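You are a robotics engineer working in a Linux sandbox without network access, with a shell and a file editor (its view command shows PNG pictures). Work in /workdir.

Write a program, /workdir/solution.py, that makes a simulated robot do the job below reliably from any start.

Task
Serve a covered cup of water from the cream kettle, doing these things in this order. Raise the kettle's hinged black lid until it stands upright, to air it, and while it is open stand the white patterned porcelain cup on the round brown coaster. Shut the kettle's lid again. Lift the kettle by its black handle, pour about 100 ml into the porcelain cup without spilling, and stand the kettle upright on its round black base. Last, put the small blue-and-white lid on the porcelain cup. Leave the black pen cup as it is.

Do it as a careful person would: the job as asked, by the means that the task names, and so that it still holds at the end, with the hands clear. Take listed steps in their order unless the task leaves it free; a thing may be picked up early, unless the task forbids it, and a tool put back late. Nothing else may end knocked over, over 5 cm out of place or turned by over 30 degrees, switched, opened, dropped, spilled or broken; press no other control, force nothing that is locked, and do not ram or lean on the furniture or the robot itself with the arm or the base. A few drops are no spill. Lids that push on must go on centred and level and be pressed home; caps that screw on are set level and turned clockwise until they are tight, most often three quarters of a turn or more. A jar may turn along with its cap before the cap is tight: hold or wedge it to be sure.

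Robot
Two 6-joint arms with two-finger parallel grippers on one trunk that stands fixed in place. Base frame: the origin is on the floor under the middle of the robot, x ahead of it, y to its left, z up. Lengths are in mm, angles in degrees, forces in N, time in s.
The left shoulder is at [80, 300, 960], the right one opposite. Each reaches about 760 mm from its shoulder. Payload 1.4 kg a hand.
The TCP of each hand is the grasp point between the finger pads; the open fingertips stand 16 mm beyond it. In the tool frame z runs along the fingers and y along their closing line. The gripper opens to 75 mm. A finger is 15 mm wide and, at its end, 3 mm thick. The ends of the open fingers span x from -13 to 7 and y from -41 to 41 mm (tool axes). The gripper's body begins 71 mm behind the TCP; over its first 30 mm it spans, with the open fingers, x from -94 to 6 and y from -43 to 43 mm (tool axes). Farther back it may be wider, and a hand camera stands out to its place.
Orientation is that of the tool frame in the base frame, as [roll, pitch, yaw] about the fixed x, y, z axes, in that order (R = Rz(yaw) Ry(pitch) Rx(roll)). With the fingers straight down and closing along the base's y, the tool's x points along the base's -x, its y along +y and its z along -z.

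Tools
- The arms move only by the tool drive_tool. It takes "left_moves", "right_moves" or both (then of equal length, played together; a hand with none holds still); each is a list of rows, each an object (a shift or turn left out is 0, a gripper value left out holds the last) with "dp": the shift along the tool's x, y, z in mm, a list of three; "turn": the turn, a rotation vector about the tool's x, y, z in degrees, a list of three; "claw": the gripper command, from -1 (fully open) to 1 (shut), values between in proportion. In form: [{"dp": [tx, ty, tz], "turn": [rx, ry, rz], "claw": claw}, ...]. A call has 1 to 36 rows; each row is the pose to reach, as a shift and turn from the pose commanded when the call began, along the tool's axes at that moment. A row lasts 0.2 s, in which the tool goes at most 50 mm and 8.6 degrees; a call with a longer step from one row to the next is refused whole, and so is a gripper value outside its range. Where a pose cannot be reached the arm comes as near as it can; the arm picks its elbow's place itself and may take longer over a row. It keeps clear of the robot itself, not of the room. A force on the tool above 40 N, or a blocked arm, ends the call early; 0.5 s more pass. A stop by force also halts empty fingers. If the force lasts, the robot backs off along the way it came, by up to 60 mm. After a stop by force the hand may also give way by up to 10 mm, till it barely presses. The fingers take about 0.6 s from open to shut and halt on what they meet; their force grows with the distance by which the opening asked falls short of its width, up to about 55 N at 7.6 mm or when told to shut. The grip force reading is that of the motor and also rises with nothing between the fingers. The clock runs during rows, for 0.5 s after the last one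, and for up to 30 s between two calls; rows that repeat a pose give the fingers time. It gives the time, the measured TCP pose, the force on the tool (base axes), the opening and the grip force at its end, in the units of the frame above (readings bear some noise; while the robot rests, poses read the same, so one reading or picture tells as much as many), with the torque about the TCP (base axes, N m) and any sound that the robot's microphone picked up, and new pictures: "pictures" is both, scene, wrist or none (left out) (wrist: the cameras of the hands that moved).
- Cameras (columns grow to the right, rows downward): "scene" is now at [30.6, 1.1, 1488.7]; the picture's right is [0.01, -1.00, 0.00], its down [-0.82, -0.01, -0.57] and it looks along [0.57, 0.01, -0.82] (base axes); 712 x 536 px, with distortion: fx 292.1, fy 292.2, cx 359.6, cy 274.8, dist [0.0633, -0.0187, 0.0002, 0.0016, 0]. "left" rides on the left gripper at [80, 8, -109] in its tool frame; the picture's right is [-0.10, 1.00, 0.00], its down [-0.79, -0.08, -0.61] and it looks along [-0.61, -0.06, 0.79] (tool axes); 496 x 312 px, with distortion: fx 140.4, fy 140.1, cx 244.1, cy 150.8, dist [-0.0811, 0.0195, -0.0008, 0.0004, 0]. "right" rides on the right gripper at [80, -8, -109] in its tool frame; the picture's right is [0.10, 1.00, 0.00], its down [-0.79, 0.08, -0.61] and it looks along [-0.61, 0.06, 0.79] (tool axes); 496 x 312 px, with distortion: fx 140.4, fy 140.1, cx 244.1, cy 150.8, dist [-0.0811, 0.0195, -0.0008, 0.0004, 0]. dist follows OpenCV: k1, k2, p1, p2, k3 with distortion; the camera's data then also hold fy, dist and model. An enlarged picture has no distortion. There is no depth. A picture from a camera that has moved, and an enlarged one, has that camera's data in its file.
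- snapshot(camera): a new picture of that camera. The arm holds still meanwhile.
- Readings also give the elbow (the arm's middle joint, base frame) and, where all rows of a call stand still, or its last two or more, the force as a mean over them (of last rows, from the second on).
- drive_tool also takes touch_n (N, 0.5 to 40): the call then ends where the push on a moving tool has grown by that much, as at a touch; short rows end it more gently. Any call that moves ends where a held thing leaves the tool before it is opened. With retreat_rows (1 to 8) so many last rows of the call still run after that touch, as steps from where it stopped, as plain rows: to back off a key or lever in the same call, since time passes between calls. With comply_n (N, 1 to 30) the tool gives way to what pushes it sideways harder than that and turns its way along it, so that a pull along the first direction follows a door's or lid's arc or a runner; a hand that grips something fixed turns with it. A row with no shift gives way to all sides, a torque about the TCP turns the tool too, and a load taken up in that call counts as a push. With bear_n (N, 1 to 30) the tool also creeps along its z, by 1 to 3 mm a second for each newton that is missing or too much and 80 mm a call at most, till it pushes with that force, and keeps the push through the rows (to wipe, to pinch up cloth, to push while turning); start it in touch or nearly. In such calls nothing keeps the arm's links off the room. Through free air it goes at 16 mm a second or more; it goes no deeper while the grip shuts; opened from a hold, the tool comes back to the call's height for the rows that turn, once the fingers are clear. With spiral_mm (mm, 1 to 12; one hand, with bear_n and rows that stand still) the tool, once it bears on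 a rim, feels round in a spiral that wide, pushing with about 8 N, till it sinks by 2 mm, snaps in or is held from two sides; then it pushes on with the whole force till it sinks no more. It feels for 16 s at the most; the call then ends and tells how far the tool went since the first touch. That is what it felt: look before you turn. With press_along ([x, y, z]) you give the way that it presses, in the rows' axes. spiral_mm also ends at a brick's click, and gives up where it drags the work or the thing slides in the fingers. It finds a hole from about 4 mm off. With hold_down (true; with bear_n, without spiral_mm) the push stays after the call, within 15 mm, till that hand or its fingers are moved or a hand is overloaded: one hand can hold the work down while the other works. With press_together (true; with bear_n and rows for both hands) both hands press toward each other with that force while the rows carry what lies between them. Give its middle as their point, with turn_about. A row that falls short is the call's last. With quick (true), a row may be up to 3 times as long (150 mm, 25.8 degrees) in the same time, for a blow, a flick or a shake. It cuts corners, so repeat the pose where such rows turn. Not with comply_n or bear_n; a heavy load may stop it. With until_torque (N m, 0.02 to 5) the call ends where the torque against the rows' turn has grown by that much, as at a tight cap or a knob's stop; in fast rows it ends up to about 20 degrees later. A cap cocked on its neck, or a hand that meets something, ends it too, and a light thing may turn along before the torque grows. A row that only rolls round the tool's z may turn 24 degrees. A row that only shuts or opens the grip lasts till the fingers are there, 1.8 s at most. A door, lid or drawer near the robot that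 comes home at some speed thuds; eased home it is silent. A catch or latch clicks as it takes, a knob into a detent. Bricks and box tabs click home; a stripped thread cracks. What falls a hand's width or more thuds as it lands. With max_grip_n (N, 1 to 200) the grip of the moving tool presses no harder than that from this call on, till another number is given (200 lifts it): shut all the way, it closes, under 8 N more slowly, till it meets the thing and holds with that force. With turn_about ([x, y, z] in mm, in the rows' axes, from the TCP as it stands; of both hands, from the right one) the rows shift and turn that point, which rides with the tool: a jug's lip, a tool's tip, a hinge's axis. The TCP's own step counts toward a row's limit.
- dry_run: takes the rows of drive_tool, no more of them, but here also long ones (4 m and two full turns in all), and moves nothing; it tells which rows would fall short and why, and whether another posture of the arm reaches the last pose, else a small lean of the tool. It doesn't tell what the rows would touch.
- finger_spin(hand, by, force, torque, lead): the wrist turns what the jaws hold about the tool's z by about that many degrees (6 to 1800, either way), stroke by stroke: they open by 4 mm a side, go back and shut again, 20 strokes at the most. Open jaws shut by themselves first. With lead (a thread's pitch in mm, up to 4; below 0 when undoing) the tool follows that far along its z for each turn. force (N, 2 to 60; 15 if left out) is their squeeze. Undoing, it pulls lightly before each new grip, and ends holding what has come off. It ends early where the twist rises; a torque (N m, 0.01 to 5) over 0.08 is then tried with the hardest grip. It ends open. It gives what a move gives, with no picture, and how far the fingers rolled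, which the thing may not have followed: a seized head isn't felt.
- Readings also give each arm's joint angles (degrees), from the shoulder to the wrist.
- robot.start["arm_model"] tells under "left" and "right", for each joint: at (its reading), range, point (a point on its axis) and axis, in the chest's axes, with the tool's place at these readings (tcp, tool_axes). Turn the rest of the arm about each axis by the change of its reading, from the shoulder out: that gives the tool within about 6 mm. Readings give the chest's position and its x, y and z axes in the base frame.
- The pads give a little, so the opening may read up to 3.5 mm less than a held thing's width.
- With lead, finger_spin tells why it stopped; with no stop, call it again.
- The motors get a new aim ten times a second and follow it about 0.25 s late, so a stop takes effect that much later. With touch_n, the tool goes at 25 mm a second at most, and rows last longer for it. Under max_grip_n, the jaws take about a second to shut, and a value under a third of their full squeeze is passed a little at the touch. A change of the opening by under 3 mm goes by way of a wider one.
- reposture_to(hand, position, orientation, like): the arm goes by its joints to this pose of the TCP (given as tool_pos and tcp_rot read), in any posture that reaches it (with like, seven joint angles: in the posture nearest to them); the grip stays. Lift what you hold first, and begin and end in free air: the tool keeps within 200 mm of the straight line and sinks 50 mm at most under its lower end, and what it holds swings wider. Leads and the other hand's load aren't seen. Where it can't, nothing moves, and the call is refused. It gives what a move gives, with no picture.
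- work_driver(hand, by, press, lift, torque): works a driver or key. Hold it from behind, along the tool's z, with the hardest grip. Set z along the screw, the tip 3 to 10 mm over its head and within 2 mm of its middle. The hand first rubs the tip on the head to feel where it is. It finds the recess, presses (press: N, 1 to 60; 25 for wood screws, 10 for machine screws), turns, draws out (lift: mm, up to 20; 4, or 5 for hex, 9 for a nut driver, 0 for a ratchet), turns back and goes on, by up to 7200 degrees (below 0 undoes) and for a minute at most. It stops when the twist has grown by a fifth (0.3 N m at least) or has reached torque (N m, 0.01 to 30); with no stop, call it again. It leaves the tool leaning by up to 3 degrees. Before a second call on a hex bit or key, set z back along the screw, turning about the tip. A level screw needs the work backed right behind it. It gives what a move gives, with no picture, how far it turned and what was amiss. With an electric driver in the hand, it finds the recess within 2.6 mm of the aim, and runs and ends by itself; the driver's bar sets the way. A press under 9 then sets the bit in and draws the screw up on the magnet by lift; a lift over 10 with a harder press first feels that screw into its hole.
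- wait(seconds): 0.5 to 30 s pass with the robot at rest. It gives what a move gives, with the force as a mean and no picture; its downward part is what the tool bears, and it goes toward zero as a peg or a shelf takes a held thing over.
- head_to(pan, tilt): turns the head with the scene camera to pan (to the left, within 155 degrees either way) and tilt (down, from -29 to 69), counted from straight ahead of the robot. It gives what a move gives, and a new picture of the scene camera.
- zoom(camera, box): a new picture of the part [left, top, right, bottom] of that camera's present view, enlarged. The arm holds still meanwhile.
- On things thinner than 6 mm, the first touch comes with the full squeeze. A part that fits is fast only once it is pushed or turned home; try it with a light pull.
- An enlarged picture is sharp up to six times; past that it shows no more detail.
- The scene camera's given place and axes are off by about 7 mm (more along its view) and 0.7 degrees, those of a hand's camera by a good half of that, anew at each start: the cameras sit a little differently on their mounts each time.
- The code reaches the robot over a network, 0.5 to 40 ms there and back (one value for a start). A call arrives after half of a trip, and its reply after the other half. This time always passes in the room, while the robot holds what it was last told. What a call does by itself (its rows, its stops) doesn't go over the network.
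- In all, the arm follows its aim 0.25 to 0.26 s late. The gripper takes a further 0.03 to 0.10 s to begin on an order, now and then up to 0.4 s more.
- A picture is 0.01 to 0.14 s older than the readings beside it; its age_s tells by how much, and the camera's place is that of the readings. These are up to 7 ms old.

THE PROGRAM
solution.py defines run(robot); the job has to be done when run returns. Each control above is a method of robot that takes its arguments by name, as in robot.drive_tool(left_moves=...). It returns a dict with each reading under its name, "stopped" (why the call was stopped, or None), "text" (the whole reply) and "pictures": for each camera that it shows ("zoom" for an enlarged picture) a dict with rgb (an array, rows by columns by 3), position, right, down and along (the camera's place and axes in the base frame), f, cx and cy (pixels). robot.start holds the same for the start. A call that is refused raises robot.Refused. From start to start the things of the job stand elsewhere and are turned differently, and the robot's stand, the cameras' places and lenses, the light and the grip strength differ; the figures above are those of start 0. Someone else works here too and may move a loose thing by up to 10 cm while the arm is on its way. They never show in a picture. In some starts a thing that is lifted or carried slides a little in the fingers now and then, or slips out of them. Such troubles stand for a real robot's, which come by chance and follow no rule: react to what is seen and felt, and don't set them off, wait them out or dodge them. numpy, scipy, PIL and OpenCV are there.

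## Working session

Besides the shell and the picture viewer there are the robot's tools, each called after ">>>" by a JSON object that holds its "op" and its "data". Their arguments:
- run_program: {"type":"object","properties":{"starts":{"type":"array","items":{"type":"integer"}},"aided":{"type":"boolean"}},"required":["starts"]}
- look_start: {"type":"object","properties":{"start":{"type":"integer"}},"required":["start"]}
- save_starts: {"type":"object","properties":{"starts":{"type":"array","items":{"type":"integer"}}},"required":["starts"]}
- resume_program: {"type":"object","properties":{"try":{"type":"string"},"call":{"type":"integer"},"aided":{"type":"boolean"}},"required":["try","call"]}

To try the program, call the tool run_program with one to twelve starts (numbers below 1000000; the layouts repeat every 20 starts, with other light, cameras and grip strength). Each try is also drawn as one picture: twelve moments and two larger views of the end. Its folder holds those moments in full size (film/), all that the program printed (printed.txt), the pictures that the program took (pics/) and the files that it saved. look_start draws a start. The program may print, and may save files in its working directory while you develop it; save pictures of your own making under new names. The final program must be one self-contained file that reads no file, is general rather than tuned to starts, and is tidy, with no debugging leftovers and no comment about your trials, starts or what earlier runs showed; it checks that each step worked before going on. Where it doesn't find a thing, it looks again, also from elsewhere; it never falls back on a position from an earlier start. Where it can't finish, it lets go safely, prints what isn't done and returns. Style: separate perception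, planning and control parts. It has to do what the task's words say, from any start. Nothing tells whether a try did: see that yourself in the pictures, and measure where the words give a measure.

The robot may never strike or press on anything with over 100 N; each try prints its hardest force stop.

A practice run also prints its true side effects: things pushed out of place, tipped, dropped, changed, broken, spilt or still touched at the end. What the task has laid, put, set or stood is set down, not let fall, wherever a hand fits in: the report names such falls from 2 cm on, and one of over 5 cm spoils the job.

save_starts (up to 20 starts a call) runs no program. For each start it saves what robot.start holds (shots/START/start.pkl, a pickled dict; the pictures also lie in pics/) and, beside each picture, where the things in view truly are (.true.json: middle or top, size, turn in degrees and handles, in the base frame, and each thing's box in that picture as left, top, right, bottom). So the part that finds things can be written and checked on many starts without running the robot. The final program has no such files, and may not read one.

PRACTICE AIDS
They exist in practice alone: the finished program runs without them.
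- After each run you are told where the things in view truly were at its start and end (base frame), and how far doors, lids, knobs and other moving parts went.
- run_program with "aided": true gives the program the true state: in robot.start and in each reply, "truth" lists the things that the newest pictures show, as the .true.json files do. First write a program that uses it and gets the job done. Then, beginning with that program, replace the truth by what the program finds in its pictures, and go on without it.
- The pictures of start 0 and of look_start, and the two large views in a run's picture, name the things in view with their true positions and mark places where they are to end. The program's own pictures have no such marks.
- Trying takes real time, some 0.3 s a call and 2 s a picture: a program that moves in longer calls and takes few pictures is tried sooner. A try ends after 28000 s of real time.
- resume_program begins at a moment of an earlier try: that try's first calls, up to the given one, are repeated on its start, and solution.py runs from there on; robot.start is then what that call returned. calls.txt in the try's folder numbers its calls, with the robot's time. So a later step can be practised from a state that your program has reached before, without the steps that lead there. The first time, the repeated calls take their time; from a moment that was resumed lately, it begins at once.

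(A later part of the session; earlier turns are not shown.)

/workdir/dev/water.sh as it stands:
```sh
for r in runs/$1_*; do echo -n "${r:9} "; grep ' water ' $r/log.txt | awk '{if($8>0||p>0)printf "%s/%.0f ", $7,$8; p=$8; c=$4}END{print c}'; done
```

```bash
cd /workdir; bash dev/water.sh 040; n=$(grep -n -m1 '>>> While' runs/040_start34/log.txt | cut -d: -f1); sed -n "$((n-18)),\$p" runs/040_start34/log.txt | grep -v 'confirm \(kettle\|base\|pen\|coaster\|cup scene\)' | cut -c1-150 | head -64
```

```text
start21 83.9/43 84.8/72 84.7/95 68.5/103 scene
start24 82.5/11 83.5/47 84.5/66 85.0/85 67.7/102 scene
start25 83.8/56 85.0/75 85.3/101 67.8/106 scene
start34 83.1/46 84.4/65 84.6/85 67.5/98 scene
start35 83.2/46 84.1/65 84.7/85 66.7/97 scene
start38 82.5/39 84.1/59 85.0/80 67.5/95 scene
start39 83.3/47 84.3/66 85.1/89 69.2/103 scene
start47 83.7/53 84.5/72 84.3/90 68.2/98 right
start48 83.0/47 84.1/63 84.5/85 68.0/94 right
start52 82.8/37 83.8/53 84.8/78 84.8/97 67.8/105 scene
d104 299.9 confirm cup lid scene 0.99/1.00 at [ 571.  -264.9  778.6] err [-4.  11.1 -1.4] 0.1s 
    #365 301.8 driv r [ 238.9 -390.4 1031.2] F [ 0.5  0.9 -0.4] w 43.6 0.1  
    #366 305.3 driv r [ 547.2 -267.   853.3] F [-4.6 -0.9  1.7] w 43.6 0.1  
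d108 305.3 confirm cup lid scene 0.99/0.79 at [ 571.  -264.9  778.8] err [-4.  11.1 -1.2] 0.1s 
d109 305.3 close_up right cup lid 0.84/1.00 moved [ -1.4 -10.3  -3.1] [0.6 2.9 0. ] 0.1s 
    #369 306.8 driv r [ 550.3 -276.3  833.6] F [-4.9 -0.3  0.2] w 43.6 0.0  
    #370 307.9 driv r [ 552.6 -276.4  833.4] F [-4.5  0.4 -0.2] w 43.6 0.1  
d110 307.9 close_up right cup lid 0.85/1.00 moved [ 1.2 -2.6  1.3] [0.2 0.1 0. ] 0.1s 
    #372 309.1 driv r [ 558.  -278.2  821.2] F [-3.5  0.4  1.5] w 43.6 0.1  
d111 309.1 close_up right cup lid 0.86/1.00 moved [ 1.  -0.3  0.4] [0. 0. 0.] 0.1s 
    #374 310.3 driv r [ 563.2 -278.2  811.7] F [-4.8 -0.2  2.1] w 43.6 0.0  
    #375 311.0 driv r [ 563.3 -278.2  812. ] F [1.3 1.  0.2] w 43.6 0.1  
    #376 313.9 driv r [ 564.1 -278.2  813.1] F [-1.6  1.2  0.3] w 0.7 0.0  
>>> While trying to put the lid on the cup: the cup lid is not in the fingers, which are 1 mm apart.
    #378 315.6 repo r [ 564.2 -277.9  813.3] F [-0.4 -0.2  0.3] w 0.7 0.0   q [2.13, 40.76, 91.38, 15.78, 1.42, -0.99] lead [-0.04, 0.06, -0.1, 0.14, 
    #379 316.7 driv r [ 564.2 -277.7  813.2] F [0.5 0.  0.6] w 43.9 0.0  
    #380 318.2 driv r [ 548.5 -279.7  850.5] F [ 6.1  0.7 -1.1] w 43.9 0.0  
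    #381 321.8 driv r [ 240.  -389.1 1030.5] F [ 3.  -1.   1.8] w 43.9 0.2  
d114 321.8 confirm cup lid scene 0.99/1.00 at [ 574.8 -263.8  778.6] err [-4.2 11.2 -1.4] 0.1s 
    #388 323.5 driv r [ 240.  -389.1 1030.4] F [0.9 0.2 2.6] w 43.9 0.0  
    #389 327.6 driv r [ 550.  -265.3  853.2] F [ 2.2 -0.1  1.5] w 43.9 0.1  
d118 327.6 confirm cup lid scene 0.87/0.70 at [ 577.4 -265.1  779.2] err [-1.6  9.9 -0.8] 0.1s 
d119 327.6 close_up right cup lid 0.85/1.00 moved [ -1.2 -10.3  -6.9] [ 0.3  3.  -0. ] 0.1s 
    #392 329.1 driv r [ 553.1 -275.2  826.3] F [-4.7  0.6  1.1] w 43.9 0.0  
d120 329.1 close_up right cup lid 0.82/1.00 moved [ 1.6 -2.7  1.3] [ 0.2 -0.   0. ] 0.1s 
    #394 330.3 driv r [ 561.1 -277.1  815.4] F [-4.4  0.4  2.4] w 43.9 0.0  
d121 330.3 close_up right cup lid 0.83/1.00 moved [ 0.6 -0.6  0.3] [ 0.1  0.  -0. ] 0.1s 
    #396 331.5 driv r [ 566.8 -277.9  805.7] F [-3.5  0.5  1.8] w 43.9 0.0  
    #397 332.2 driv r [ 566.9 -277.6  806.1] F [ 2.2  0.8 -0.1] w 43.9 0.1  
    #398 334.9 driv r [ 566.7 -277.1  805.7] F [-0.8  0.1  0.4] w 0.4 0.1  
>>> While trying to put the lid on the cup: the cup lid is not in the fingers, which are 0 mm apart.
    #400 336.6 repo r [ 566.7 -277.1  805.7] F [ 0.1  0.  -0.1] w 0.4 0.1   q [2.15, 37.52, 104.39, -3.89, 1.64, -1.15] lead [-0.0, 0.0, 0.0, 0.0, 0.0
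    #401 337.9 driv r [ 566.7 -277.1  805.7] F [-0.1 -0.2 -0.4] w 43.9 0.1  
    #402 339.4 driv r [ 546.9 -278.8  840.6] F [ 5.9  0.2 -0.8] w 43.9 0.0  
    #403 343.3 driv r [ 238.3 -387.5 1028. ] F [ 1.7 -0.7  1.1] w 43.9 0.1  
d124 343.3 confirm cup lid scene 0.97/1.00 at [ 583.2 -261.6  778.5] err [-3.8 11.4 -1.5] 0.1s 
    #410 345.0 driv r [ 238.2 -387.7 1028. ] F [1.1 0.2 0.2] w 43.9 0.1  
    #411 348.8 driv r [ 566.2 -263.7  857.8] F [-8.4 -1.  -1.3] w 43.9 0.1  
d128 348.8 confirm cup lid scene 0.94/0.94 at [ 583.1 -261.5  778.5] err [-3.9 11.5 -1.5] 0.1s 
d129 348.8 close_up right cup lid 0.79/1.00 moved [ -1.2 -10.6   1.8] [ 0.8  2.9 -0. ] 0.1s 
    #414 350.1 driv r [ 568.4 -272.2  843.2] F [-2.6  0.1  0.7] w 43.9 0.1  
d130 350.1 close_up right cup lid 0.82/1.00 moved [ 1.3 -2.9  1.4] [ 0.2  0.  -0. ] 0.1s 
    #416 351.2 driv r [ 575.8 -275.   831. ] F [-0.8  0.   0.9] w 43.9 0.0  
    #417 352.4 driv r [ 570.3 -274.5  824.4] F [-1.8 -0.1 -0.2] w 43.9 0.1  
    #418 353.5 driv r [ 571.8 -274.5  826.8] F [-1.1  0.3 -0.9] w 43.9 0.1  
    #419 354.6 driv r [ 577.4 -274.6  830.7] F [-0.5 -0.1 -1.3] w 43.9 0.0  
    #420 355.7 driv r [ 572.3 -275.7  827.2] F [5.2 1.6 0.4] w 43.9 0.1  
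d131 355.7 close_up right cup lid 0.82/0.95 moved [ 1.  -0.1  0.6] [ 0.1 -0.   0. ] 0.1s 
    #422 356.9 driv r [ 577.7 -275.7  819.4] F [-5.1 -0.1  0.6] w 43.9 0.0  
    #423 357.6 driv r [ 577.1 -275.2  818.7] F [ 1.1 -0.2 -1.5] w 43.9 0.0  
    #424 360.5 driv r [ 577.6 -276.2  819.7] F [0.8 0.1 1. ] w 0.7 0.4  
>>> While trying to put the lid on the cup: the cup lid is not in the fingers, which are 1 mm apart.
    #426 362.2 repo r [ 577.6 -276.   819.8] F [-0.4  0.5 -0.9] w 0.7 0.3   q [2.29, 53.56, 63.08, 43.59, 1.48, -1.32] lead [-0.02, 0.0, 0.02, -0.02, 
    #427 363.3 driv r [ 577.6 -276.1  819.8] F [-0.5 -0.3  0.6] w 43.6 0.0  
    #428 364.8 driv r [ 566.4 -277.5  861. ] F [ 6.1  0.6 -2.1] w 43.6 0.1  
    #429 368.7 driv r [ 238.8 -388.7 1031.3] F [2.9 0.5 0.6] w 43.6 0.1  
d134 368.7 confirm cup lid scene 0.95/1.00 at [ 585.2 -260.5  778.3] err [-3.8 11.5 -1.7] 0.1s 
    #436 370.4 driv r [ 238.8 -388.7 1031.2] F [ 1.9 -0.2  2. ] w 43.6 0.0  
    #437 373.9 driv r [ 564.  -263.   853.4] F [ 0.2 -0.6  0.8] w 43.6 0.2  
d138 373.9 confirm cup lid scene 0.98/0.83 at [ 585.8 -260.7  777.8] err [-3.2 11.3 -2.2] 0.1s 
d139 373.9 close_up right cup lid 0.83/1.00 moved [ -1.7 -10.5  -2.5] [0.6 2.9 0. ] 0.1s 
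    #440 375.4 driv r [ 566.2 -272.4  834. ] F [-3.8  0.1  1.5] w 43.6 0.3  
d140 375.4 close_up right cup lid 0.85/0.99 moved [ 1.3 -2.7  1.1] [0.2 0.1 0. ] 0.1s 
    #442 376.6 driv r [ 572.3 -274.7  821.3] F [-5.1 -0.4  0.6] w 43.6 0.2  
```

```bash
cd /workdir; ls; wc src/*.py; ls runs 2>/dev/null | tail -5
```

```text
build.sh
dev
log.txt
pics
runs
shots
solution.py
src
start0
truth.py
  192   821  6558 src/a_geometry.py
  134   791  5945 src/b_shapes.py
  160   983  7537 src/c1_outlines.py
  200  1223  9946 src/c2_fitting.py
  193  1195 10278 src/c3_eyes.py
  332  2167 16627 src/d_planning.py
  193   895  8171 src/e_control.py
  372  1554 16249 src/f_job.py
 1776  9629 81311 total
040_start38
040_start39
040_start47
040_start48
040_start52
```

```bash
cd /workdir; cat src/f_job.py
```

```text
# ======================================================================================
# The job
# ======================================================================================

class Handling(NamedTuple):
    opening: float
    force: float
    widths: tuple  # the least and the most that the gripper reads with a sound hold
    weight: float
    centre: tuple  # of the weight, in the thing's frame


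HANDLING = {
    "kettle lid": Handling(48, 12, (10, 30), 0.0, (0, 0, 0)),
    "cup": Handling(40, 25, (2.5, 14), 2.2, (0, 0, 40)),
    "kettle": Handling(46, 200, (15, 44), KETTLE_WEIGHT, KETTLE_CENTRE),
    "cup lid": Handling(44, 20, (8, 22), 0.8, (0, 0, 10)),
}
PORTION, ENOUGH = 100.0, 88.0  # ml


class Hold:
    """A thing in a hand. It ties the hand's readings to where the head sees the thing."""

    def __init__(self, arm, name, grip):
        self.arm, self.name, self.grip, self.width = arm, name, grip, arm.width
        self.shift, self.twist = np.zeros(3), np.eye(3)

    def corrected(self, hand):
        return Pose(hand.p + self.shift, self.twist @ hand.R)

    def thing_at(self, hand):
        return self.corrected(hand) @ self.grip.inverse()

    def hand_for(self, thing):
        hand = thing @ self.grip
        return Pose(hand.p - self.shift, self.twist.T @ hand.R)

    @property
    def pose(self):
        return self.thing_at(self.arm.pose)

    def seen_at(self, thing):
        hand, read = thing @ self.grip, self.arm.pose
        self.shift, self.twist = hand.p - read.p, hand.R @ read.R.T

    def slid_to(self, thing):
        """Like seen_at, but a change of the thing's slant, or a jump, is put down to the grip."""
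        grip = (thing.inverse() @ self.corrected(self.arm.pose)).squared()
        self.grip = grip if norm(grip.p - self.grip.p) > 16 else Pose(self.grip.p, grip.R)
        self.seen_at(thing)

    def leaning(self, thing):
        """This upright pose, tipped over the front of its foot by what the wrist can't make up for."""
        poses = [thing.turned(rot(thing.R[:, 1], lean), thing.at(KETTLE_RADIUS * X)) for lean in range(0, 61, 3)]
        return next((pose for pose in poses if abs(self.arm.chain.joints(self.hand_for(pose))[5]) < 108), thing)

    def is_jolted(self):
        return abs(self.arm.width - self.width) > 0.8

    def is_sound(self):
        least, most = HANDLING[self.name].widths
        return least < self.arm.width < most

    def check(self):
        self.arm.rest()
        self.width = self.arm.width
        if not self.is_sound():
            raise Trouble(f"the {self.name} is not in the fingers, which are {self.width:.0f} mm apart")


class Step(NamedTuple):
    what: str
    needs: tuple
    act: Callable
    done: Callable


class Job:
    TRIES = 6

    def __init__(self, robot):
        self.link = Link(robot)
        self.arms = {side: Arm(self.link, side) for side in SIDES}
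        self.eyes = Eyes(self.link)
        self.scene = self.grasp = self.hold = self.origin = None
        self.aired, self.served, self.tried = False, 0.0, []
        self.steps = [
            Step("raise the kettle's lid", ("kettle",), lambda: self.swing_lid(LID_OPEN + 3),
                 lambda: self.aired or self.scene.lid_angle > 74),
            Step("stand the cup on the coaster", ("cup", "coaster"), lambda: self.transfer(cup_grasps),
                 lambda: self.scene.seated("cup")),
            Step("shut the kettle's lid", ("kettle",), lambda: self.swing_lid(-1),
                 lambda: self.aired and self.scene.lid_angle < 4),
            Step("pour the water", ("kettle", "cup"), self.serve, lambda: self.served > ENOUGH),
            Step("stand the kettle on its base", ("kettle", "base"), self.serve, lambda: self.scene.seated("kettle")),
            Step("put the lid on the cup", ("cup lid", "cup"), lambda: self.transfer(cup_lid_grasps),
                 lambda: self.scene.seated("cup lid"))]

    def do(self):
        """Work on the first step that the cameras don't show to be done, till there is none."""
        tries, left = Counter(), self.steps
        try:
            self.get_ready()
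            while left := self.steps_left():
                tries[left[0].what] += 1
                if tries[left[0].what] > self.TRIES:
                    raise Trouble(f"{self.TRIES} tries to {left[0].what} failed")
                self.attempt(left[0])
        except Trouble as trouble:
            print(f"Stopped, because {trouble}. Not done: {'; '.join(step.what for step in left)}.")
        else:
            print(f"Done: the covered cup holds about {self.served:.0f} ml.")

    def steps_left(self):
        self.aired = self.aired or (self.scene.lid_angle > 74 and self.scene.seated("cup"))
        return [step for step in self.steps if not step.done()]

    def attempt(self, step):
        try:
            for name in step.needs:
                self.look_for(name)
            step.act()
            self.tried.clear()
        except Trouble as trouble:
            print(f"While trying to {step.what}: {trouble}.")
        self.put_back()
        self.withdraw()
        self.scene = self.eyes.survey(self.scene)

    def get_ready(self):
        for side, arm in self.arms.items():
            arm.move(arm.goal.shifted(100 * UP), step=30)
            seen = self.eyes.calibrate(side)
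            arm.move(PARKED[side], step=30)
            if not seen:
                self.eyes.calibrate(side)
        self.scene = self.eyes.first_survey()

    def look_for(self, name):
        """Make sure that a thing's place is known: what the head misses, a hand seeks from the side."""
        for side in SIDES:
            if name not in self.scene.things:
                self.travel(side, LOOKOUTS[side])
                self.scene = self.eyes.search_aside(side, name, self.scene)
                self.travel(side, PARKED[side])
        if name not in self.scene.things:
            raise Trouble(f"the {name} is not to be seen")

    def has_moved(self, name):
        """Look at a thing again, and tell whether it has left its place."""
        found = self.eyes.find(name, self.scene_now()).things.get(name)
        if found is None:
            raise Trouble(f"the {name} is not to be seen")
        moved = name not in self.scene.things or apart(found.p, self.scene.things[name].p) > 12
        if moved:
            self.scene = self.scene.having(name, found)
        return moved

    def scene_now(self):
        return self.scene.having(self.hold.name, self.hold.pose) if self.hold else self.scene

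    # ---- taking, carrying and letting go

    def travel(self, side, goal):
        """Move an empty hand."""
        self.arms[side].follow(free_way(Room(self.scene_now(), side), self.arms[side].goal, goal))

    def park(self, side):
        if self.arms[side].goal.gap(PARKED[side])[0] > 30:
            self.travel(side, PARKED[side])

    def take(self, options):
        """Close in on a thing under the hand's camera and grip it, by a grasp unlike those tried in vain."""
        grasp = best([(margin, cost + 10 * sum(map(grasp.is_like, self.tried)), grasp)
                      for margin, cost, grasp in options], "take hold")
        arm, name, handling = self.arms[grasp.side], grasp.target, HANDLING[grasp.target]
        whole = "kettle" if name == "kettle lid" else name
        arm.open(handling.opening)
        self.travel(grasp.side, grasp.before(self.scene.frame(name)))
        if self.has_moved(whole):
            raise Trouble(f"the {whole} has been moved")
        self.grasp, self.origin, seen = grasp, self.scene.frame(name), self.scene
        self.tried.append(grasp)
        for part, leeway in ((0.6, 36), (0.25, 12), (0.0, 9)):
            pose = self.eyes.close_up(grasp.side, whole, seen.things[whole], leeway, seen.lid_angle)
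            seen = seen.having(whole, pose)
            arm.reach(within_reach(grasp, self.origin, seen.frame(name)) @ Pose(part * grasp.approach))
        arm.shut(handling.force)
        hold = Hold(arm, name, seen.frame(name).inverse() @ arm.goal)
        hold.check()
        hold.seen_at(self.origin)
        return hold

    def pick_up(self, options):
        hold = self.hold = self.take(options)
        handling, room = HANDLING[hold.name], Room(self.scene, hold.arm.side, held=hold.name)
        hold.arm.bear(handling.weight, hold.grip.inverse().at(handling.centre))
        self.convey([lift_goal(room, hold.name, self.origin, hold.hand_for)], step=12)
        self.observe()

    def observe(self):
        """See how the held thing lies in the fingers, and where that puts it."""
        hold = self.hold
        pried = hold.arm.width > hold.width + 2
        hold.check()
        if hold.name == "kettle":
            guesses = [hold.pose @ hold.grip @ grip.inverse() for grip in slipped_grips(hold.name, hold.grip)]
            hold.slid_to(self.eyes.follow(hold.name, guesses, self.scene) or hold.pose)
            if pried:
                raise Trouble("the kettle has slipped in the fingers")
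        else:
            hold.grip = self.eyes.grip(hold.arm.side, hold.name, hold.grip) or hold.grip
            hold.seen_at(self.eyes.follow(hold.name, [hold.pose], self.scene) or hold.pose)

    def align(self):
        """Observe, and place a small thing by the support that its own hand's camera sees below it."""
        self.observe()
        hold, support = self.hold, self.scene.under(self.hold.pose.p, self.hold.name)
        if support and hold.name != "kettle":
            held, below = hold.arm.pose @ hold.grip.inverse(), self.scene.things[support]
            guess = held @ hold.pose.inverse() @ below
            with suppress(Trouble):
                seen = self.eyes.close_up(hold.arm.side, support, guess, 21, others={hold.name: held})
                hold.seen_at(below @ seen.inverse() @ held)

    def convey(self, stops, step=24, turn=5):
        """Take the held thing through these poses; a heavy one step by step, with an eye on it."""
        hold, arm, count = self.hold, self.hold.arm, 0
        if arm.laden:
            while stops:
                way, count = subdivide([hold.thing_at(arm.goal), stops[0]], step, turn), count + 1
                arm.step(hold.hand_for(way[0]))
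                stops = stops[len(way) == 1:]
                if hold.is_jolted() or count % 4 == 0:
                    self.observe()
        else:
            arm.follow([hold.hand_for(pose) for pose in subdivide([hold.thing_at(arm.goal), *stops], step, turn)])
            hold.check()

    def carry(self, end):
        hold = self.hold
        room = Room(self.scene, hold.arm.side, held=hold.name)
        self.convey(carry_way(room, hold.name, hold.pose, end, hold.hand_for)[1:])

    def set_down(self, goal):
        """From a little above the goal. What has to come down leaning is rocked on to its foot in a loose grip."""
        hold, arm = self.hold, self.hold.arm
        for height in (14, 8):
            self.align()
            landing = hold.leaning(goal)
            self.convey([landing.shifted(height * UP)], step=8)
            arm.settle()
        for pose in subdivide([landing.shifted(8 * UP), landing.shifted(-4 * UP)], 5, 4):
            arm.step(hold.hand_for(pose), learn=False)
        arm.bear(0.0, sink=10 * arm.laden)
        self.scene, self.hold = self.scene.having(hold.name, goal), None
        if landing.gap(goal)[1] > 1:
            arm.shut(6)
            arm.move(arm.goal.shifted(hold.hand_for(goal).p - hold.hand_for(landing).p), step=6)

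    def put_on_support(self, choose_turn):
        """Carry the held thing over its support, which may be moved meanwhile, and set it down there."""
        name = self.hold.name
        support = SUPPORTS[name][0]
        self.has_moved(support)
        for _ in range(4):
            turn = choose_turn()
            self.carry(Pose(self.scene.seat(name) + 28 * UP, turn))
            self.observe()
            if not self.has_moved(support):
                return self.set_down(Pose(self.scene.seat(name), turn))
        raise Trouble(f"the {support} does not stay in place")

    def put_back(self):
        """Return whatever is still held to where it was taken from, or else stand it down where it is."""
        for home in (True, True, True, False, False):
            if self.hold and self.hold.is_sound():
                try:
                    with suppress(Trouble):
                        self.park(other_side(self.hold.arm.side))
                    self.observe()
                    here = self.hold.pose.upright()
                    goal = self.origin if home else Pose(np.append(here.p[:2], DESK), here.R)
                    self.convey([self.hold.leaning(here)])
                    self.carry(self.hold.leaning(goal).shifted(28 * UP))
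                    self.set_down(goal)
                except Trouble as trouble:
                    print(f"While putting the {self.hold.name} back: {trouble}.")
        self.hold = None

    def withdraw(self):
        """Open, back away and park."""
        if self.grasp:
            arm, grasp, self.grasp = self.arms[self.grasp.side], self.grasp, None
            with suppress(Trouble):
                arm.relax()
            arm.open(HANDLING[grasp.target].opening)
            with suppress(Trouble):
                arm.move(arm.goal @ Pose(grasp.approach), step=15)
        for side in 2 * SIDES:
            with suppress(Trouble):
                self.park(side)

    # ---- the steps

    def swing_lid(self, angle):
        hold = self.take(knob_grasps(self.scene))
        kettle = self.scene.things["kettle"]
        angles = np.linspace(self.scene.lid_angle, angle, 22)[1:]
        hold.arm.follow([hold.hand_for(lid_pose(kettle, now)) for now in angles])
        hold.arm.settle()
        self.scene = self.scene._replace(lid_angle=angle)

    def transfer(self, grasps_in):
        """Move a small thing on to its support."""
        self.pick_up(grasps_in(self.scene))
        self.put_on_support(lambda: self.grasp.turn)

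    def serve(self):
        """Lift the kettle, pour what the cup lacks, and stand the kettle on its base."""
        self.pick_up(handle_grasps(self.scene, self.served <= ENOUGH))
        side, hand_for = self.hold.arm.side, self.hold.hand_for
        if self.served <= ENOUGH:
            self.fill(best([best_pour(self.scene, side, hand_for)], "pour"))
        self.put_on_support(lambda: best(stand_options(self.scene, side, hand_for), "reach the base with this arm").R)

    def fill(self, pour):
        free = other_side(self.hold.arm.side)
        self.carry(pour.at(0))
        if pour.lookout:
            self.travel(free, pour.lookout)
        self.observe()
        if self.has_moved("cup"):
            raise Trouble("the cup has been moved")
        camera, cup = (free, self.eyes.close_up(free, "cup", pour.cup, 60)) if pour.lookout else ("scene", pour.cup)

        def gauge():
            return self.eyes.water(camera, cup, self.scene_now().things)

        self.served = gauge()
        try:
            self.convey([pour.at(tilt) for tilt in (15, 30, 45, 60, 68)])
            self.observe()
            self.convey([pour.at(72)])
            self.hold.arm.settle()
            self.meter(gauge, pour, 72)
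        finally:
            tilt = angle_between(self.hold.pose.R[:, 2], UP)
            self.convey([pour.at(back) for back in (60, 45, 30) if back <= tilt])
        self.convey([pour.at(15), pour.at(0)])
        self.park(free)

    def meter(self, gauge, pour, tilt):
        """Tip the kettle ever more slowly as the cup fills, allowing for the water that is on its way."""
        while tilt < 90:
            before, self.served = self.served, gauge()
            lack = PORTION - self.served - 0.6 * np.clip(self.served - before, 0, 20)
            if lack > 8:
                tilt += np.clip(lack / 40, 0.2, 1)
            else:
                self.convey([pour.at(tilt - 8), pour.at(68)])
                self.served = gauge()
                if self.served > ENOUGH:
                    return
                tilt -= 2
            self.convey([pour.at(tilt)])
        raise Trouble("no more water is seen to reach the cup")


def run(robot):
    Job(robot).do()
```

```bash
cd /workdir; cat src/c3_eyes.py src/c2_fitting.py
```

```text
# ======================================================================================
# Perception, third part: what the job asks of the cameras
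# ======================================================================================

SURE = {"kettle": 0.5, "cup": 0.6, "cup lid": 0.65, "coaster": 0.65, "base": 0.45, "pen cup": 0.5}  # least scores
FIXED = 0.01  # a spread that leaves no freedom
DESK_CORNERS = np.array(list(product((420, 950), (-520, 520), [DESK])))


def hull(name, pose, lid_angle=0.0):
    """Points that enclose a thing."""
    posts = POSTS[name] + (OPEN_LID_POSTS if name == "kettle" and lid_angle > 10 else [])
    return pose.at(np.vstack([ring(radius, z, 8) + (x, y, 0) for x, y, radius, top in posts for z in (0, top)]))


def spread_of(name, shift, turn):
    return (shift, shift, shift, turn, turn, turn if name == "kettle" else FIXED)


def desk_spread(name, camera):
    rise, lean = (10, 0.7) if camera == "scene" else (25, 3)
    return (25, 25, rise, lean, lean, 10 if name == "kettle" else FIXED)


def is_sure(name, fit, strictness=1.0):
    """Whether a fit is good enough; the less of the thing shows, the better that has to fit."""
    return fit.share > 0.15 and fit.score > strictness * (SURE[name] + 0.8 * max(0, 0.45 - fit.share))


class Eyes:
    """The head's camera gives the scene. A hand's camera gives things as that hand's readings would have them."""

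    def __init__(self, link):
        self.link = link
        self.pictures = dict(link.reading["pictures"])
        self.starts = {side: link.hand(side) for side in SIDES}
        self.shifts = {camera: np.zeros(3) for camera in self.pictures}  # the errors found in their places

    def turn_head(self, pan, tilt):
        self.pictures["scene"] = self.link.call("head_to", pan=pan, tilt=tilt)["pictures"]["scene"]

    def look(self, camera, points, border):
        """An enlarged view of these points, with a border in mm."""
        plain, shift = View(self.pictures[camera]), self.shifts[camera]
        seen = np.vstack([points + sign * border * axis for axis in np.eye(3) for sign in (1, -1)])
        if camera != "scene":
            hand = self.link.hand(camera)
            seen, shift = (self.starts[camera] @ hand.inverse()).at(seen), hand.R @ shift
        pixels = plain.project(seen)
        low = np.clip(pixels.min(0), 0, plain.size - 30)
        box = [int(value) for value in (*low, *np.clip(pixels.max(0), low + 30, plain.size))]
        view = View(self.link.call("zoom", camera=camera, box=box)["pictures"]["zoom"], shift)
        view.blockers = np.vstack([self.robot_balls(side, camera) for side in SIDES])
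        return view

    def robot_balls(self, side, camera):
        hand = self.link.hand(side)
        fingers = placed(hand, finger_balls(self.link.width(side)))
        return np.vstack([fingers, placed(hand, PALM[2:4]) if side == camera else arm_balls(side, hand)])

    @staticmethod
    def block(view, things, but):
        view.blockers = np.vstack([view.blockers] + [placed(pose, BALLS[name]) for name, pose in things.items()
                                                     if name in BALLS and name != but])
        return view

    def calibrate(self, side):
        """Find how a hand's camera sits on its mount, from the fingers in its picture."""
        hand, width = self.link.hand(side), self.link.width(side)
        view = self.look(side, hand.at(finger_balls(width)[:8, :3]), 16)
        view.blockers = view.blockers[:0]
        fit = lock_on(view, lambda eye: fingers_outline(eye, width), hand, 9, (4, 4, 4, FIXED, FIXED, FIXED))
        if fit.score > 0.4:
            self.shifts[side] = self.shifts[side] - hand.inverse().at(fit.pose.p)
        return fit.score > 0.4

    # ---- the scene

    def confirm(self, name, guess, scene, camera):
        """The scene with this thing as the camera sees it near the guess, or None if it isn't there."""
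        view = self.block(self.look(camera, hull(name, guess, LID_OPEN), 30), scene.things, name)
        spread = desk_spread(name, camera)
        fit = lock_on(view, shape_of(name, scene.lid_angle), guess, 21, spread)
        if name == "kettle":
            scene = scene._replace(lid_angle=best_lid_angle(view, fit.pose))
            fit = refine(view, shape_of(name, scene.lid_angle), fit.pose, guess, spread, (4, 2.5, 2))
        return scene.having(name, fit.pose.upright()) if is_sure(name, fit) else None

    def search(self, name, scene, camera="scene"):
        """The scene with this thing wherever the camera sees it on the desk, or None."""
        view = self.block(self.look(camera, DESK_CORNERS, 60), scene.things, name)
        guesses = [best_bearing(view, place) if name == "kettle" else Pose(place) for place in scan_desk(view, name, 5)]
        fits = [refine(view, shape_of(name, scene.lid_angle), guess, guess, desk_spread(name, camera), (8, 5, 4, 3))
                for guess in guesses]
        for fit in sorted(fits, key=lambda fit: -fit.score)[:3]:
            found = fit.score > 0.4 and self.confirm(name, fit.pose.upright(), scene, camera)
            if found:
                return found
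        return None

    def screened(self, name, scene):
        """Whether the arms or the other things hide this thing's place from the head."""
        view = View(self.pictures["scene"], self.shifts["scene"])
        view.blockers = np.vstack([self.robot_balls(side, "scene") for side in SIDES])
        outline = shape_of(name)(scene.things[name].inverse().at(view.eye)).placed(scene.things[name])
        return self.block(view, scene.things, name).shows(outline.points).mean() < 0.4

    def find(self, name, scene):
        """The scene brought up to date for this thing, which is left out if it is gone from sight."""
        if name not in scene.things:
            return self.search(name, scene) or scene
        return (self.confirm(name, scene.things[name], scene, "scene") or self.search(name, scene)
                or (scene if self.screened(name, scene) else scene.without(name)))

    def survey(self, scene):
        for name in SURE:
            scene = self.find(name, scene)
        return scene

    def first_survey(self):
        """What the head finds, with its height corrected so that the things stand on the desk."""
        self.turn_head(0, 48)
        scene = self.survey(Scene({}, 0.0, np.array(self.pictures["scene"]["position"], float)))
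        error = np.median([pose.p[2] - DESK for pose in scene.things.values()] or [0]) * UP
        self.shifts["scene"] = self.shifts["scene"] - error
        return scene.shifted(-error)

    # ---- what the hands' cameras see

    def search_aside(self, side, name, scene):
        """Like search, with a hand's camera. The kettle, where it is known, ties that view to the head's."""
        found = self.search(name, scene, side)
        if found is None:
            return scene
        pose = found.things[name]
        if "kettle" in scene.things:
            with suppress(Trouble):
                kettle = scene.things["kettle"]
                pose = kettle @ self.close_up(side, "kettle", kettle, 60, scene.lid_angle).inverse() @ pose
        return found.having(name, Pose(np.append(pose.p[:2], DESK), pose.upright().R))

    def close_up(self, side, name, guess, leeway, lid_angle=0.0, others=None):
        """A standing thing, as a hand's camera sees it near the guess."""
        view = self.block(self.look(side, hull(name, guess, lid_angle), leeway), others or {}, name)
        fit = lock_on(view, shape_of(name, lid_angle), guess, leeway, spread_of(name, leeway, leeway / 5))
        if not is_sure(name, fit, 0.85):
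            raise Trouble(f"the {side} hand's camera does not find the {name}")
        return fit.pose

    def grip(self, side, name, grip):
        """The hand's pose in the frame of the small thing that it holds, or None if that isn't seen well."""
        hand = self.link.hand(side)
        guesses = [hand @ other.inverse() for other in slipped_grips(name, grip)]
        fit = track(self.look(side, hull(name, guesses[0]), 30), name, guesses, 6)
        return fit.pose.inverse() @ hand if is_sure(name, fit, 0.8) else None

    def follow(self, name, guesses, scene):
        """A held thing as the head sees it, or None where too little of it shows. The likeliest guess comes first."""
        view = self.block(self.look("scene", hull(name, guesses[0]), 60), scene.things, name)
        fit = track(view, name, guesses, 18)
        return fit.pose if is_sure(name, fit) else None

    def water(self, camera, cup, others):
        """How much water (ml) the cup holds. Its pose is given as this camera has it."""
        view = self.block(self.look(camera, hull("cup", cup), 9), others, "cup")
        fit = lock_on(view, shape_of("cup"), cup, 9, spread_of("cup", 9, 1))
        if not is_sure("cup", fit, 0.85):
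            raise Trouble("the cup is not seen where the water is to go")
        view.blockers = view.blockers[:0]
        return volume_at(water_level(view, fit.pose))


def track(view, name, guesses, leeway):
    """Fit a thing at the first guess; unless that fits well, try the others that match best."""
    shape, spread = shape_of(name), spread_of(name, leeway, 6)
    fits = [lock_on(view, shape, guesses[0], leeway, spread)]
    if not is_sure(name, fits[0], 1.1):
        shifts = np.array(list(product((-6, 0, 6), repeat=2))) @ view.axes[:2]
        scores = [match(view, in_sight(view, shape, pose), shifts, 4).max() for pose in guesses]
        fits += [lock_on(view, shape, guesses[k], leeway, spread) for k in np.argsort(scores)[-5:]]
    return max(fits, key=lambda fit: fit.score)


def slipped_grips(name, grip):
    """The grip, then where else the hand may be on a thing that has slid in its fingers."""
    if name != "kettle":
        return [grip] + [grip.turned(rot(grip.R[:, 1], turn), grip.p).backed(back)
                         for turn, back in product(range(-40, 41, 10), (0, 6))]
    shifts = [np.array([x, grip.p[1], z]) - grip.p for x, z in [(-78, 178)] + HANDLE[1:6]]
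    return [grip] + [grip.turned(rot(Y, nod) @ rot(UP, swing), grip.p).shifted(shift)
                     for shift, nod, swing in product(shifts, range(-70, 51, 10), (-12, 0, 12))]


# ======================================================================================
# Perception, second part: fitting outlines to pictures
# ======================================================================================

class View:
    """A picture with its camera, and the balls that stand in the way of its sight."""

    def __init__(self, picture, shift=0.0):
        self.rgb = np.asarray(picture["rgb"], np.float32)
        self.eye = np.array(picture["position"], float) + shift
        self.axes = np.array([picture[key] for key in ("right", "down", "along")], float)
        self.focal = np.array([picture["f"], picture.get("fy", picture["f"])], float)
        self.centre = np.array([picture["cx"], picture["cy"]], float)
        self.radial = picture.get("dist", (0, 0))[:2]
        self.size, self.blockers, self.blurs = np.array(self.rgb.shape[1::-1]), np.zeros((0, 4)), {}

    def project(self, points):
        local = (points - self.eye) @ self.axes.T
        plane = local[..., :2] / np.maximum(local[..., 2:], 1)
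        square = np.minimum((plane ** 2).sum(-1, keepdims=True), 5)
        return self.centre + self.focal * plane * (1 + square * (self.radial[0] + square * self.radial[1]))

    def frames(self, points):
        pixels = self.project(points)
        return ((pixels > 1) & (pixels < self.size - 2)).all(-1)

    def shows(self, points):
        return self.frames(points) & ~hidden(self.eye, points, self.blockers)

    def grain(self, point):
        """The size of a pixel at this point."""
        return max((point - self.eye) @ self.axes[2], 1) / self.focal[0]

    def blurred(self, pixels):
        level = round(2 * np.log2(np.clip(pixels, 0.5, 16)))
        if level not in self.blurs:
            self.blurs[level] = cv2.GaussianBlur(self.rgb, (0, 0), 2 ** (level / 2))
        return self.blurs[level]

    def colours(self, image, points):
        """Of a two-dimensional array of points."""
        return cv2.remap(image, self.project(points).astype(np.float32), None, cv2.INTER_LINEAR,
                         borderMode=cv2.BORDER_REPLICATE)


def ramp(value, zero, one):
    return np.clip((value - zero) / (one - zero), 0, 1)


def edge_strength(inner, outer, tones):
    """From 0 to 1: how well a pair of colours fits an edge with a tone on its inner side. Tones go by column."""
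    red, green, blue = np.moveaxis(inner + 8, -1, 0)
    change = np.log((inner + 20) / (outer + 20))
    rise = change[..., 2]
    fall = np.log((outer.max(-1) + 20) / (inner.max(-1) + 20))
    pale = ramp(blue / red, 0.4, 0.6) * ramp(blue, 35, 70) * np.maximum(rise, norm(change, axis=-1) / 5)
    dark = ramp(inner.max(-1), 130, 80) * fall
    tan = ramp(abs(green / red - 0.64), 0.22, 0.12) * ramp(red, 70, 110) * 2.5 * norm(change, axis=-1)
    stark = dark * ramp(2 * outer[..., 0] - outer[..., 2], 60, 95)
    strength = np.maximum(np.choose(tones, (pale, dark, tan, stark)), 0)
    return strength / (strength + 0.25)


def match(view, outline, shifts, reach):
    """How well the outline matches at each of these shifts, judged by the colours within reach of it."""
    if len(outline.points) < 8:
        return np.zeros(len(shifts))
    grain = view.grain(outline.points[0])
    image, offsets = view.blurred(reach / grain / 2), max(reach, 1.2 * grain) * outline.normals
    inner, outer = (view.colours(image, shifts[:, None] + outline.points + side * offsets) for side in (-1, 1))
    return edge_strength(inner, outer, outline.tones).mean(1)


def find_edges(view, outline, reach):
    """How far along its normal each point's edge lies, and how strong that is."""
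    grain = view.grain(outline.points.mean(0))
    step = max(reach / 12, 0.6 * grain)
    count = int(reach / step) + 4
    offsets = step * np.arange(-count, count + 1)
    colours = view.colours(view.blurred(step / grain), outline.points + offsets[:, None, None] * outline.normals)
    offsets = offsets[2:-2, None]
    strength = edge_strength(colours[:-4], colours[4:], outline.tones)
    steep = norm(colours[1:-3] - colours[3:-1], axis=-1)
    peak = (steep[1:-1] >= steep[:-2]) & (steep[1:-1] > steep[2:])
    worth = peak * strength[1:-1] * np.exp(-0.5 * (offsets[1:-1] / max(reach, 2 * step)) ** 2)
    row, column = worth.argmax(0) + 1, np.arange(len(outline.points))
    before, here, after = (steep[row + k, column] for k in (-1, 0, 1))
    part = np.clip(0.5 * (after - before) / np.maximum(2 * here - before - after, 1e-6), -0.5, 0.5)
    return offsets[row, 0] + part * step, strength[row, column] * peak[row - 1, column]


class Fit(NamedTuple):
    score: float  # the share of the outline in sight that lies on an edge of the picture
    pose: Pose
    share: float  # of the whole outline that is in sight


def in_sight(view, shape, pose):
    outline = shape(pose.inverse().at(view.eye)).placed(pose)
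    return outline.only(view.shows(outline.points))


def refine(view, shape, pose, prior, spread, reaches):
    """Pull a pose on to the picture's edges. It is expected within spread (3 shifts, 3 turns) of the prior."""
    stiffness = np.diag(1 / np.square(np.multiply(spread, [1, 1, 1] + [np.pi / 180] * 3)))
    for reach in reaches:
        outline = in_sight(view, shape, pose)
        if len(outline.points) < 12:
            return Fit(0.0, pose, 0.0)
        found, strength = find_edges(view, outline, reach)
        centre = outline.points.mean(0)
        slopes = np.hstack([outline.normals, np.cross(outline.points - centre, outline.normals)])
        back = np.append(prior.at(pose.inverse().at(centre)) - centre, np.radians(turn_of(prior.R @ pose.R.T)))
        noise, step = max(0.5, 0.5 * view.grain(centre)), np.zeros(6)
        for width in np.geomspace(reach, max(reach / 4, noise), 4):
            weights = strength / (1 + ((found - slopes @ step) / width) ** 2) ** 2 / (3 * width) ** 2
            step = np.linalg.solve(slopes.T * weights @ slopes + stiffness, slopes.T @ (weights * found) + stiffness @ back)
        pose = pose.turned(matrix(np.degrees(step[3:])), centre).shifted(step[:3]).squared()
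    near = np.exp(-0.5 * ((found - slopes @ step) / (2 * noise)) ** 2)
    return Fit((near * ramp(strength, 0.1, 0.5)).mean(), pose, len(near) / len(shape(pose.inverse().at(view.eye)).points))


def peaks(scores, places, count, distance):
    """The indices of the best places that lie well apart."""
    chosen, scores = [], scores.copy()
    for _ in range(count):
        chosen.append(scores.argmax())
        scores[norm(places - places[chosen[-1]], axis=1) < distance] = -1
    return chosen


def lock_on(view, shape, guess, leeway, spread):
    """The best fit of a shape that lies up to leeway across the sight from where it is guessed."""
    outline = in_sight(view, shape, guess)
    if len(outline.points) < 12:
        return Fit(0.0, guess, 0.0)
    sight = unit(outline.points.mean(0) - view.eye)
    across = unit(np.cross(sight, view.axes[1]))
    marks = np.linspace(-leeway, leeway, 2 * int(leeway / 3) + 1)
    shifts = np.array(list(product(marks, marks))) @ [across, np.cross(sight, across)]
    if spread[2] < spread[0] / 3:
        shifts -= shifts[:, 2:] * sight / sight[2]
    scores = match(view, outline, shifts, 3.5)
    reaches = ((20, 14) if leeway > 30 else ()) + (10, 7, 4, 2.5, 2)
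    fits = [refine(view, shape, guess.shifted(shifts[k]), guess, spread, reaches) for k in peaks(scores, shifts, 3, 9)]
    return max(fits, key=lambda fit: fit.score)


def scan_desk(view, name, count):
    """The places on the desk where a thing's outline matches best."""
    marks = np.arange(-50, 50, 5.0)
    shifts = np.array(list(product(marks, marks, [0])))
    places, scores = [], []
    for x, y in product(range(330, 950, 100), range(-650, 651, 100)):
        cell = np.array([x, y, DESK])
        outline = round_outline(view.eye - cell, name).placed(Pose(cell))
        if view.frames(cell):
            places.append(cell + shifts)
            scores.append(match(view, outline, shifts, 4))
    places, scores = np.vstack(places), np.concatenate(scores)
    return places[peaks(scores, places, count, 30)]


def best_bearing(view, place):
    """The pose of the kettle at this place, by where its handle shows."""
    poses = [Pose(place, rot(UP, bearing)) for bearing in range(0, 360, 6)]
    return max(poses, key=lambda pose: match(view, in_sight(view, shape_of("kettle"), pose), np.zeros((1, 3)), 4)[0])


def best_lid_angle(view, kettle):
    def score(angle):
        outline = in_sight(view, lambda eye: lid_outline(eye, angle), kettle)
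        return match(view, outline, np.zeros((1, 3)), 1.5)[0]
    return float(max(range(0, 87), key=score))


def water_level(view, cup):
    """The height in the cup at which its far wall turns darker and bluer; 0 where no water shows."""
    eye, heights = cup.inverse().at(view.eye), np.arange(CUP_HEIGHT - 4, 6, -0.25)
    wall = CUP_BORE * flat(bearing_of(-eye) + np.arange(-60, 61, 3)) + heights[:, None, None] * UP
    at_rim = wall + (eye - wall) * (CUP_HEIGHT - wall[..., 2:]) / (eye[2] - wall[..., 2:])
    shown = norm(at_rim[..., :2], axis=-1) < CUP_BORE - 1.5
    shown &= view.shows(cup.at(wall).reshape(-1, 3)).reshape(shown.shape)
    red, _, blue = np.moveaxis(np.log(view.colours(view.blurred(1.5), cup.at(wall)) + 10), -1, 0)
    dryness = red + 2 * (red - blue)
    falls = np.ma.array(dryness[:-16] - dryness[16:], mask=~(shown[:-16] & shown[16:]))
    scores = np.where(falls.count(1) >= 8, np.ma.median(falls, 1).filled(0), 0)
    row = scores.argmax()
    if scores[row] < 0.25:
        return 0.0
    band = slice(max(row - 4, 0), row + 21)
    steepest = np.gradient(dryness, axis=0)[band].argmin(0)[~np.ma.getmaskarray(falls)[row]]
    return float(np.median(heights[band][steepest]))


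def volume_at(level):
    """What the cup holds (ml) when filled to this height."""
    return float(np.interp(level, (8, 14, 24, 38, CUP_HEIGHT), (0, 16, 49, 97.5, 264)))
```

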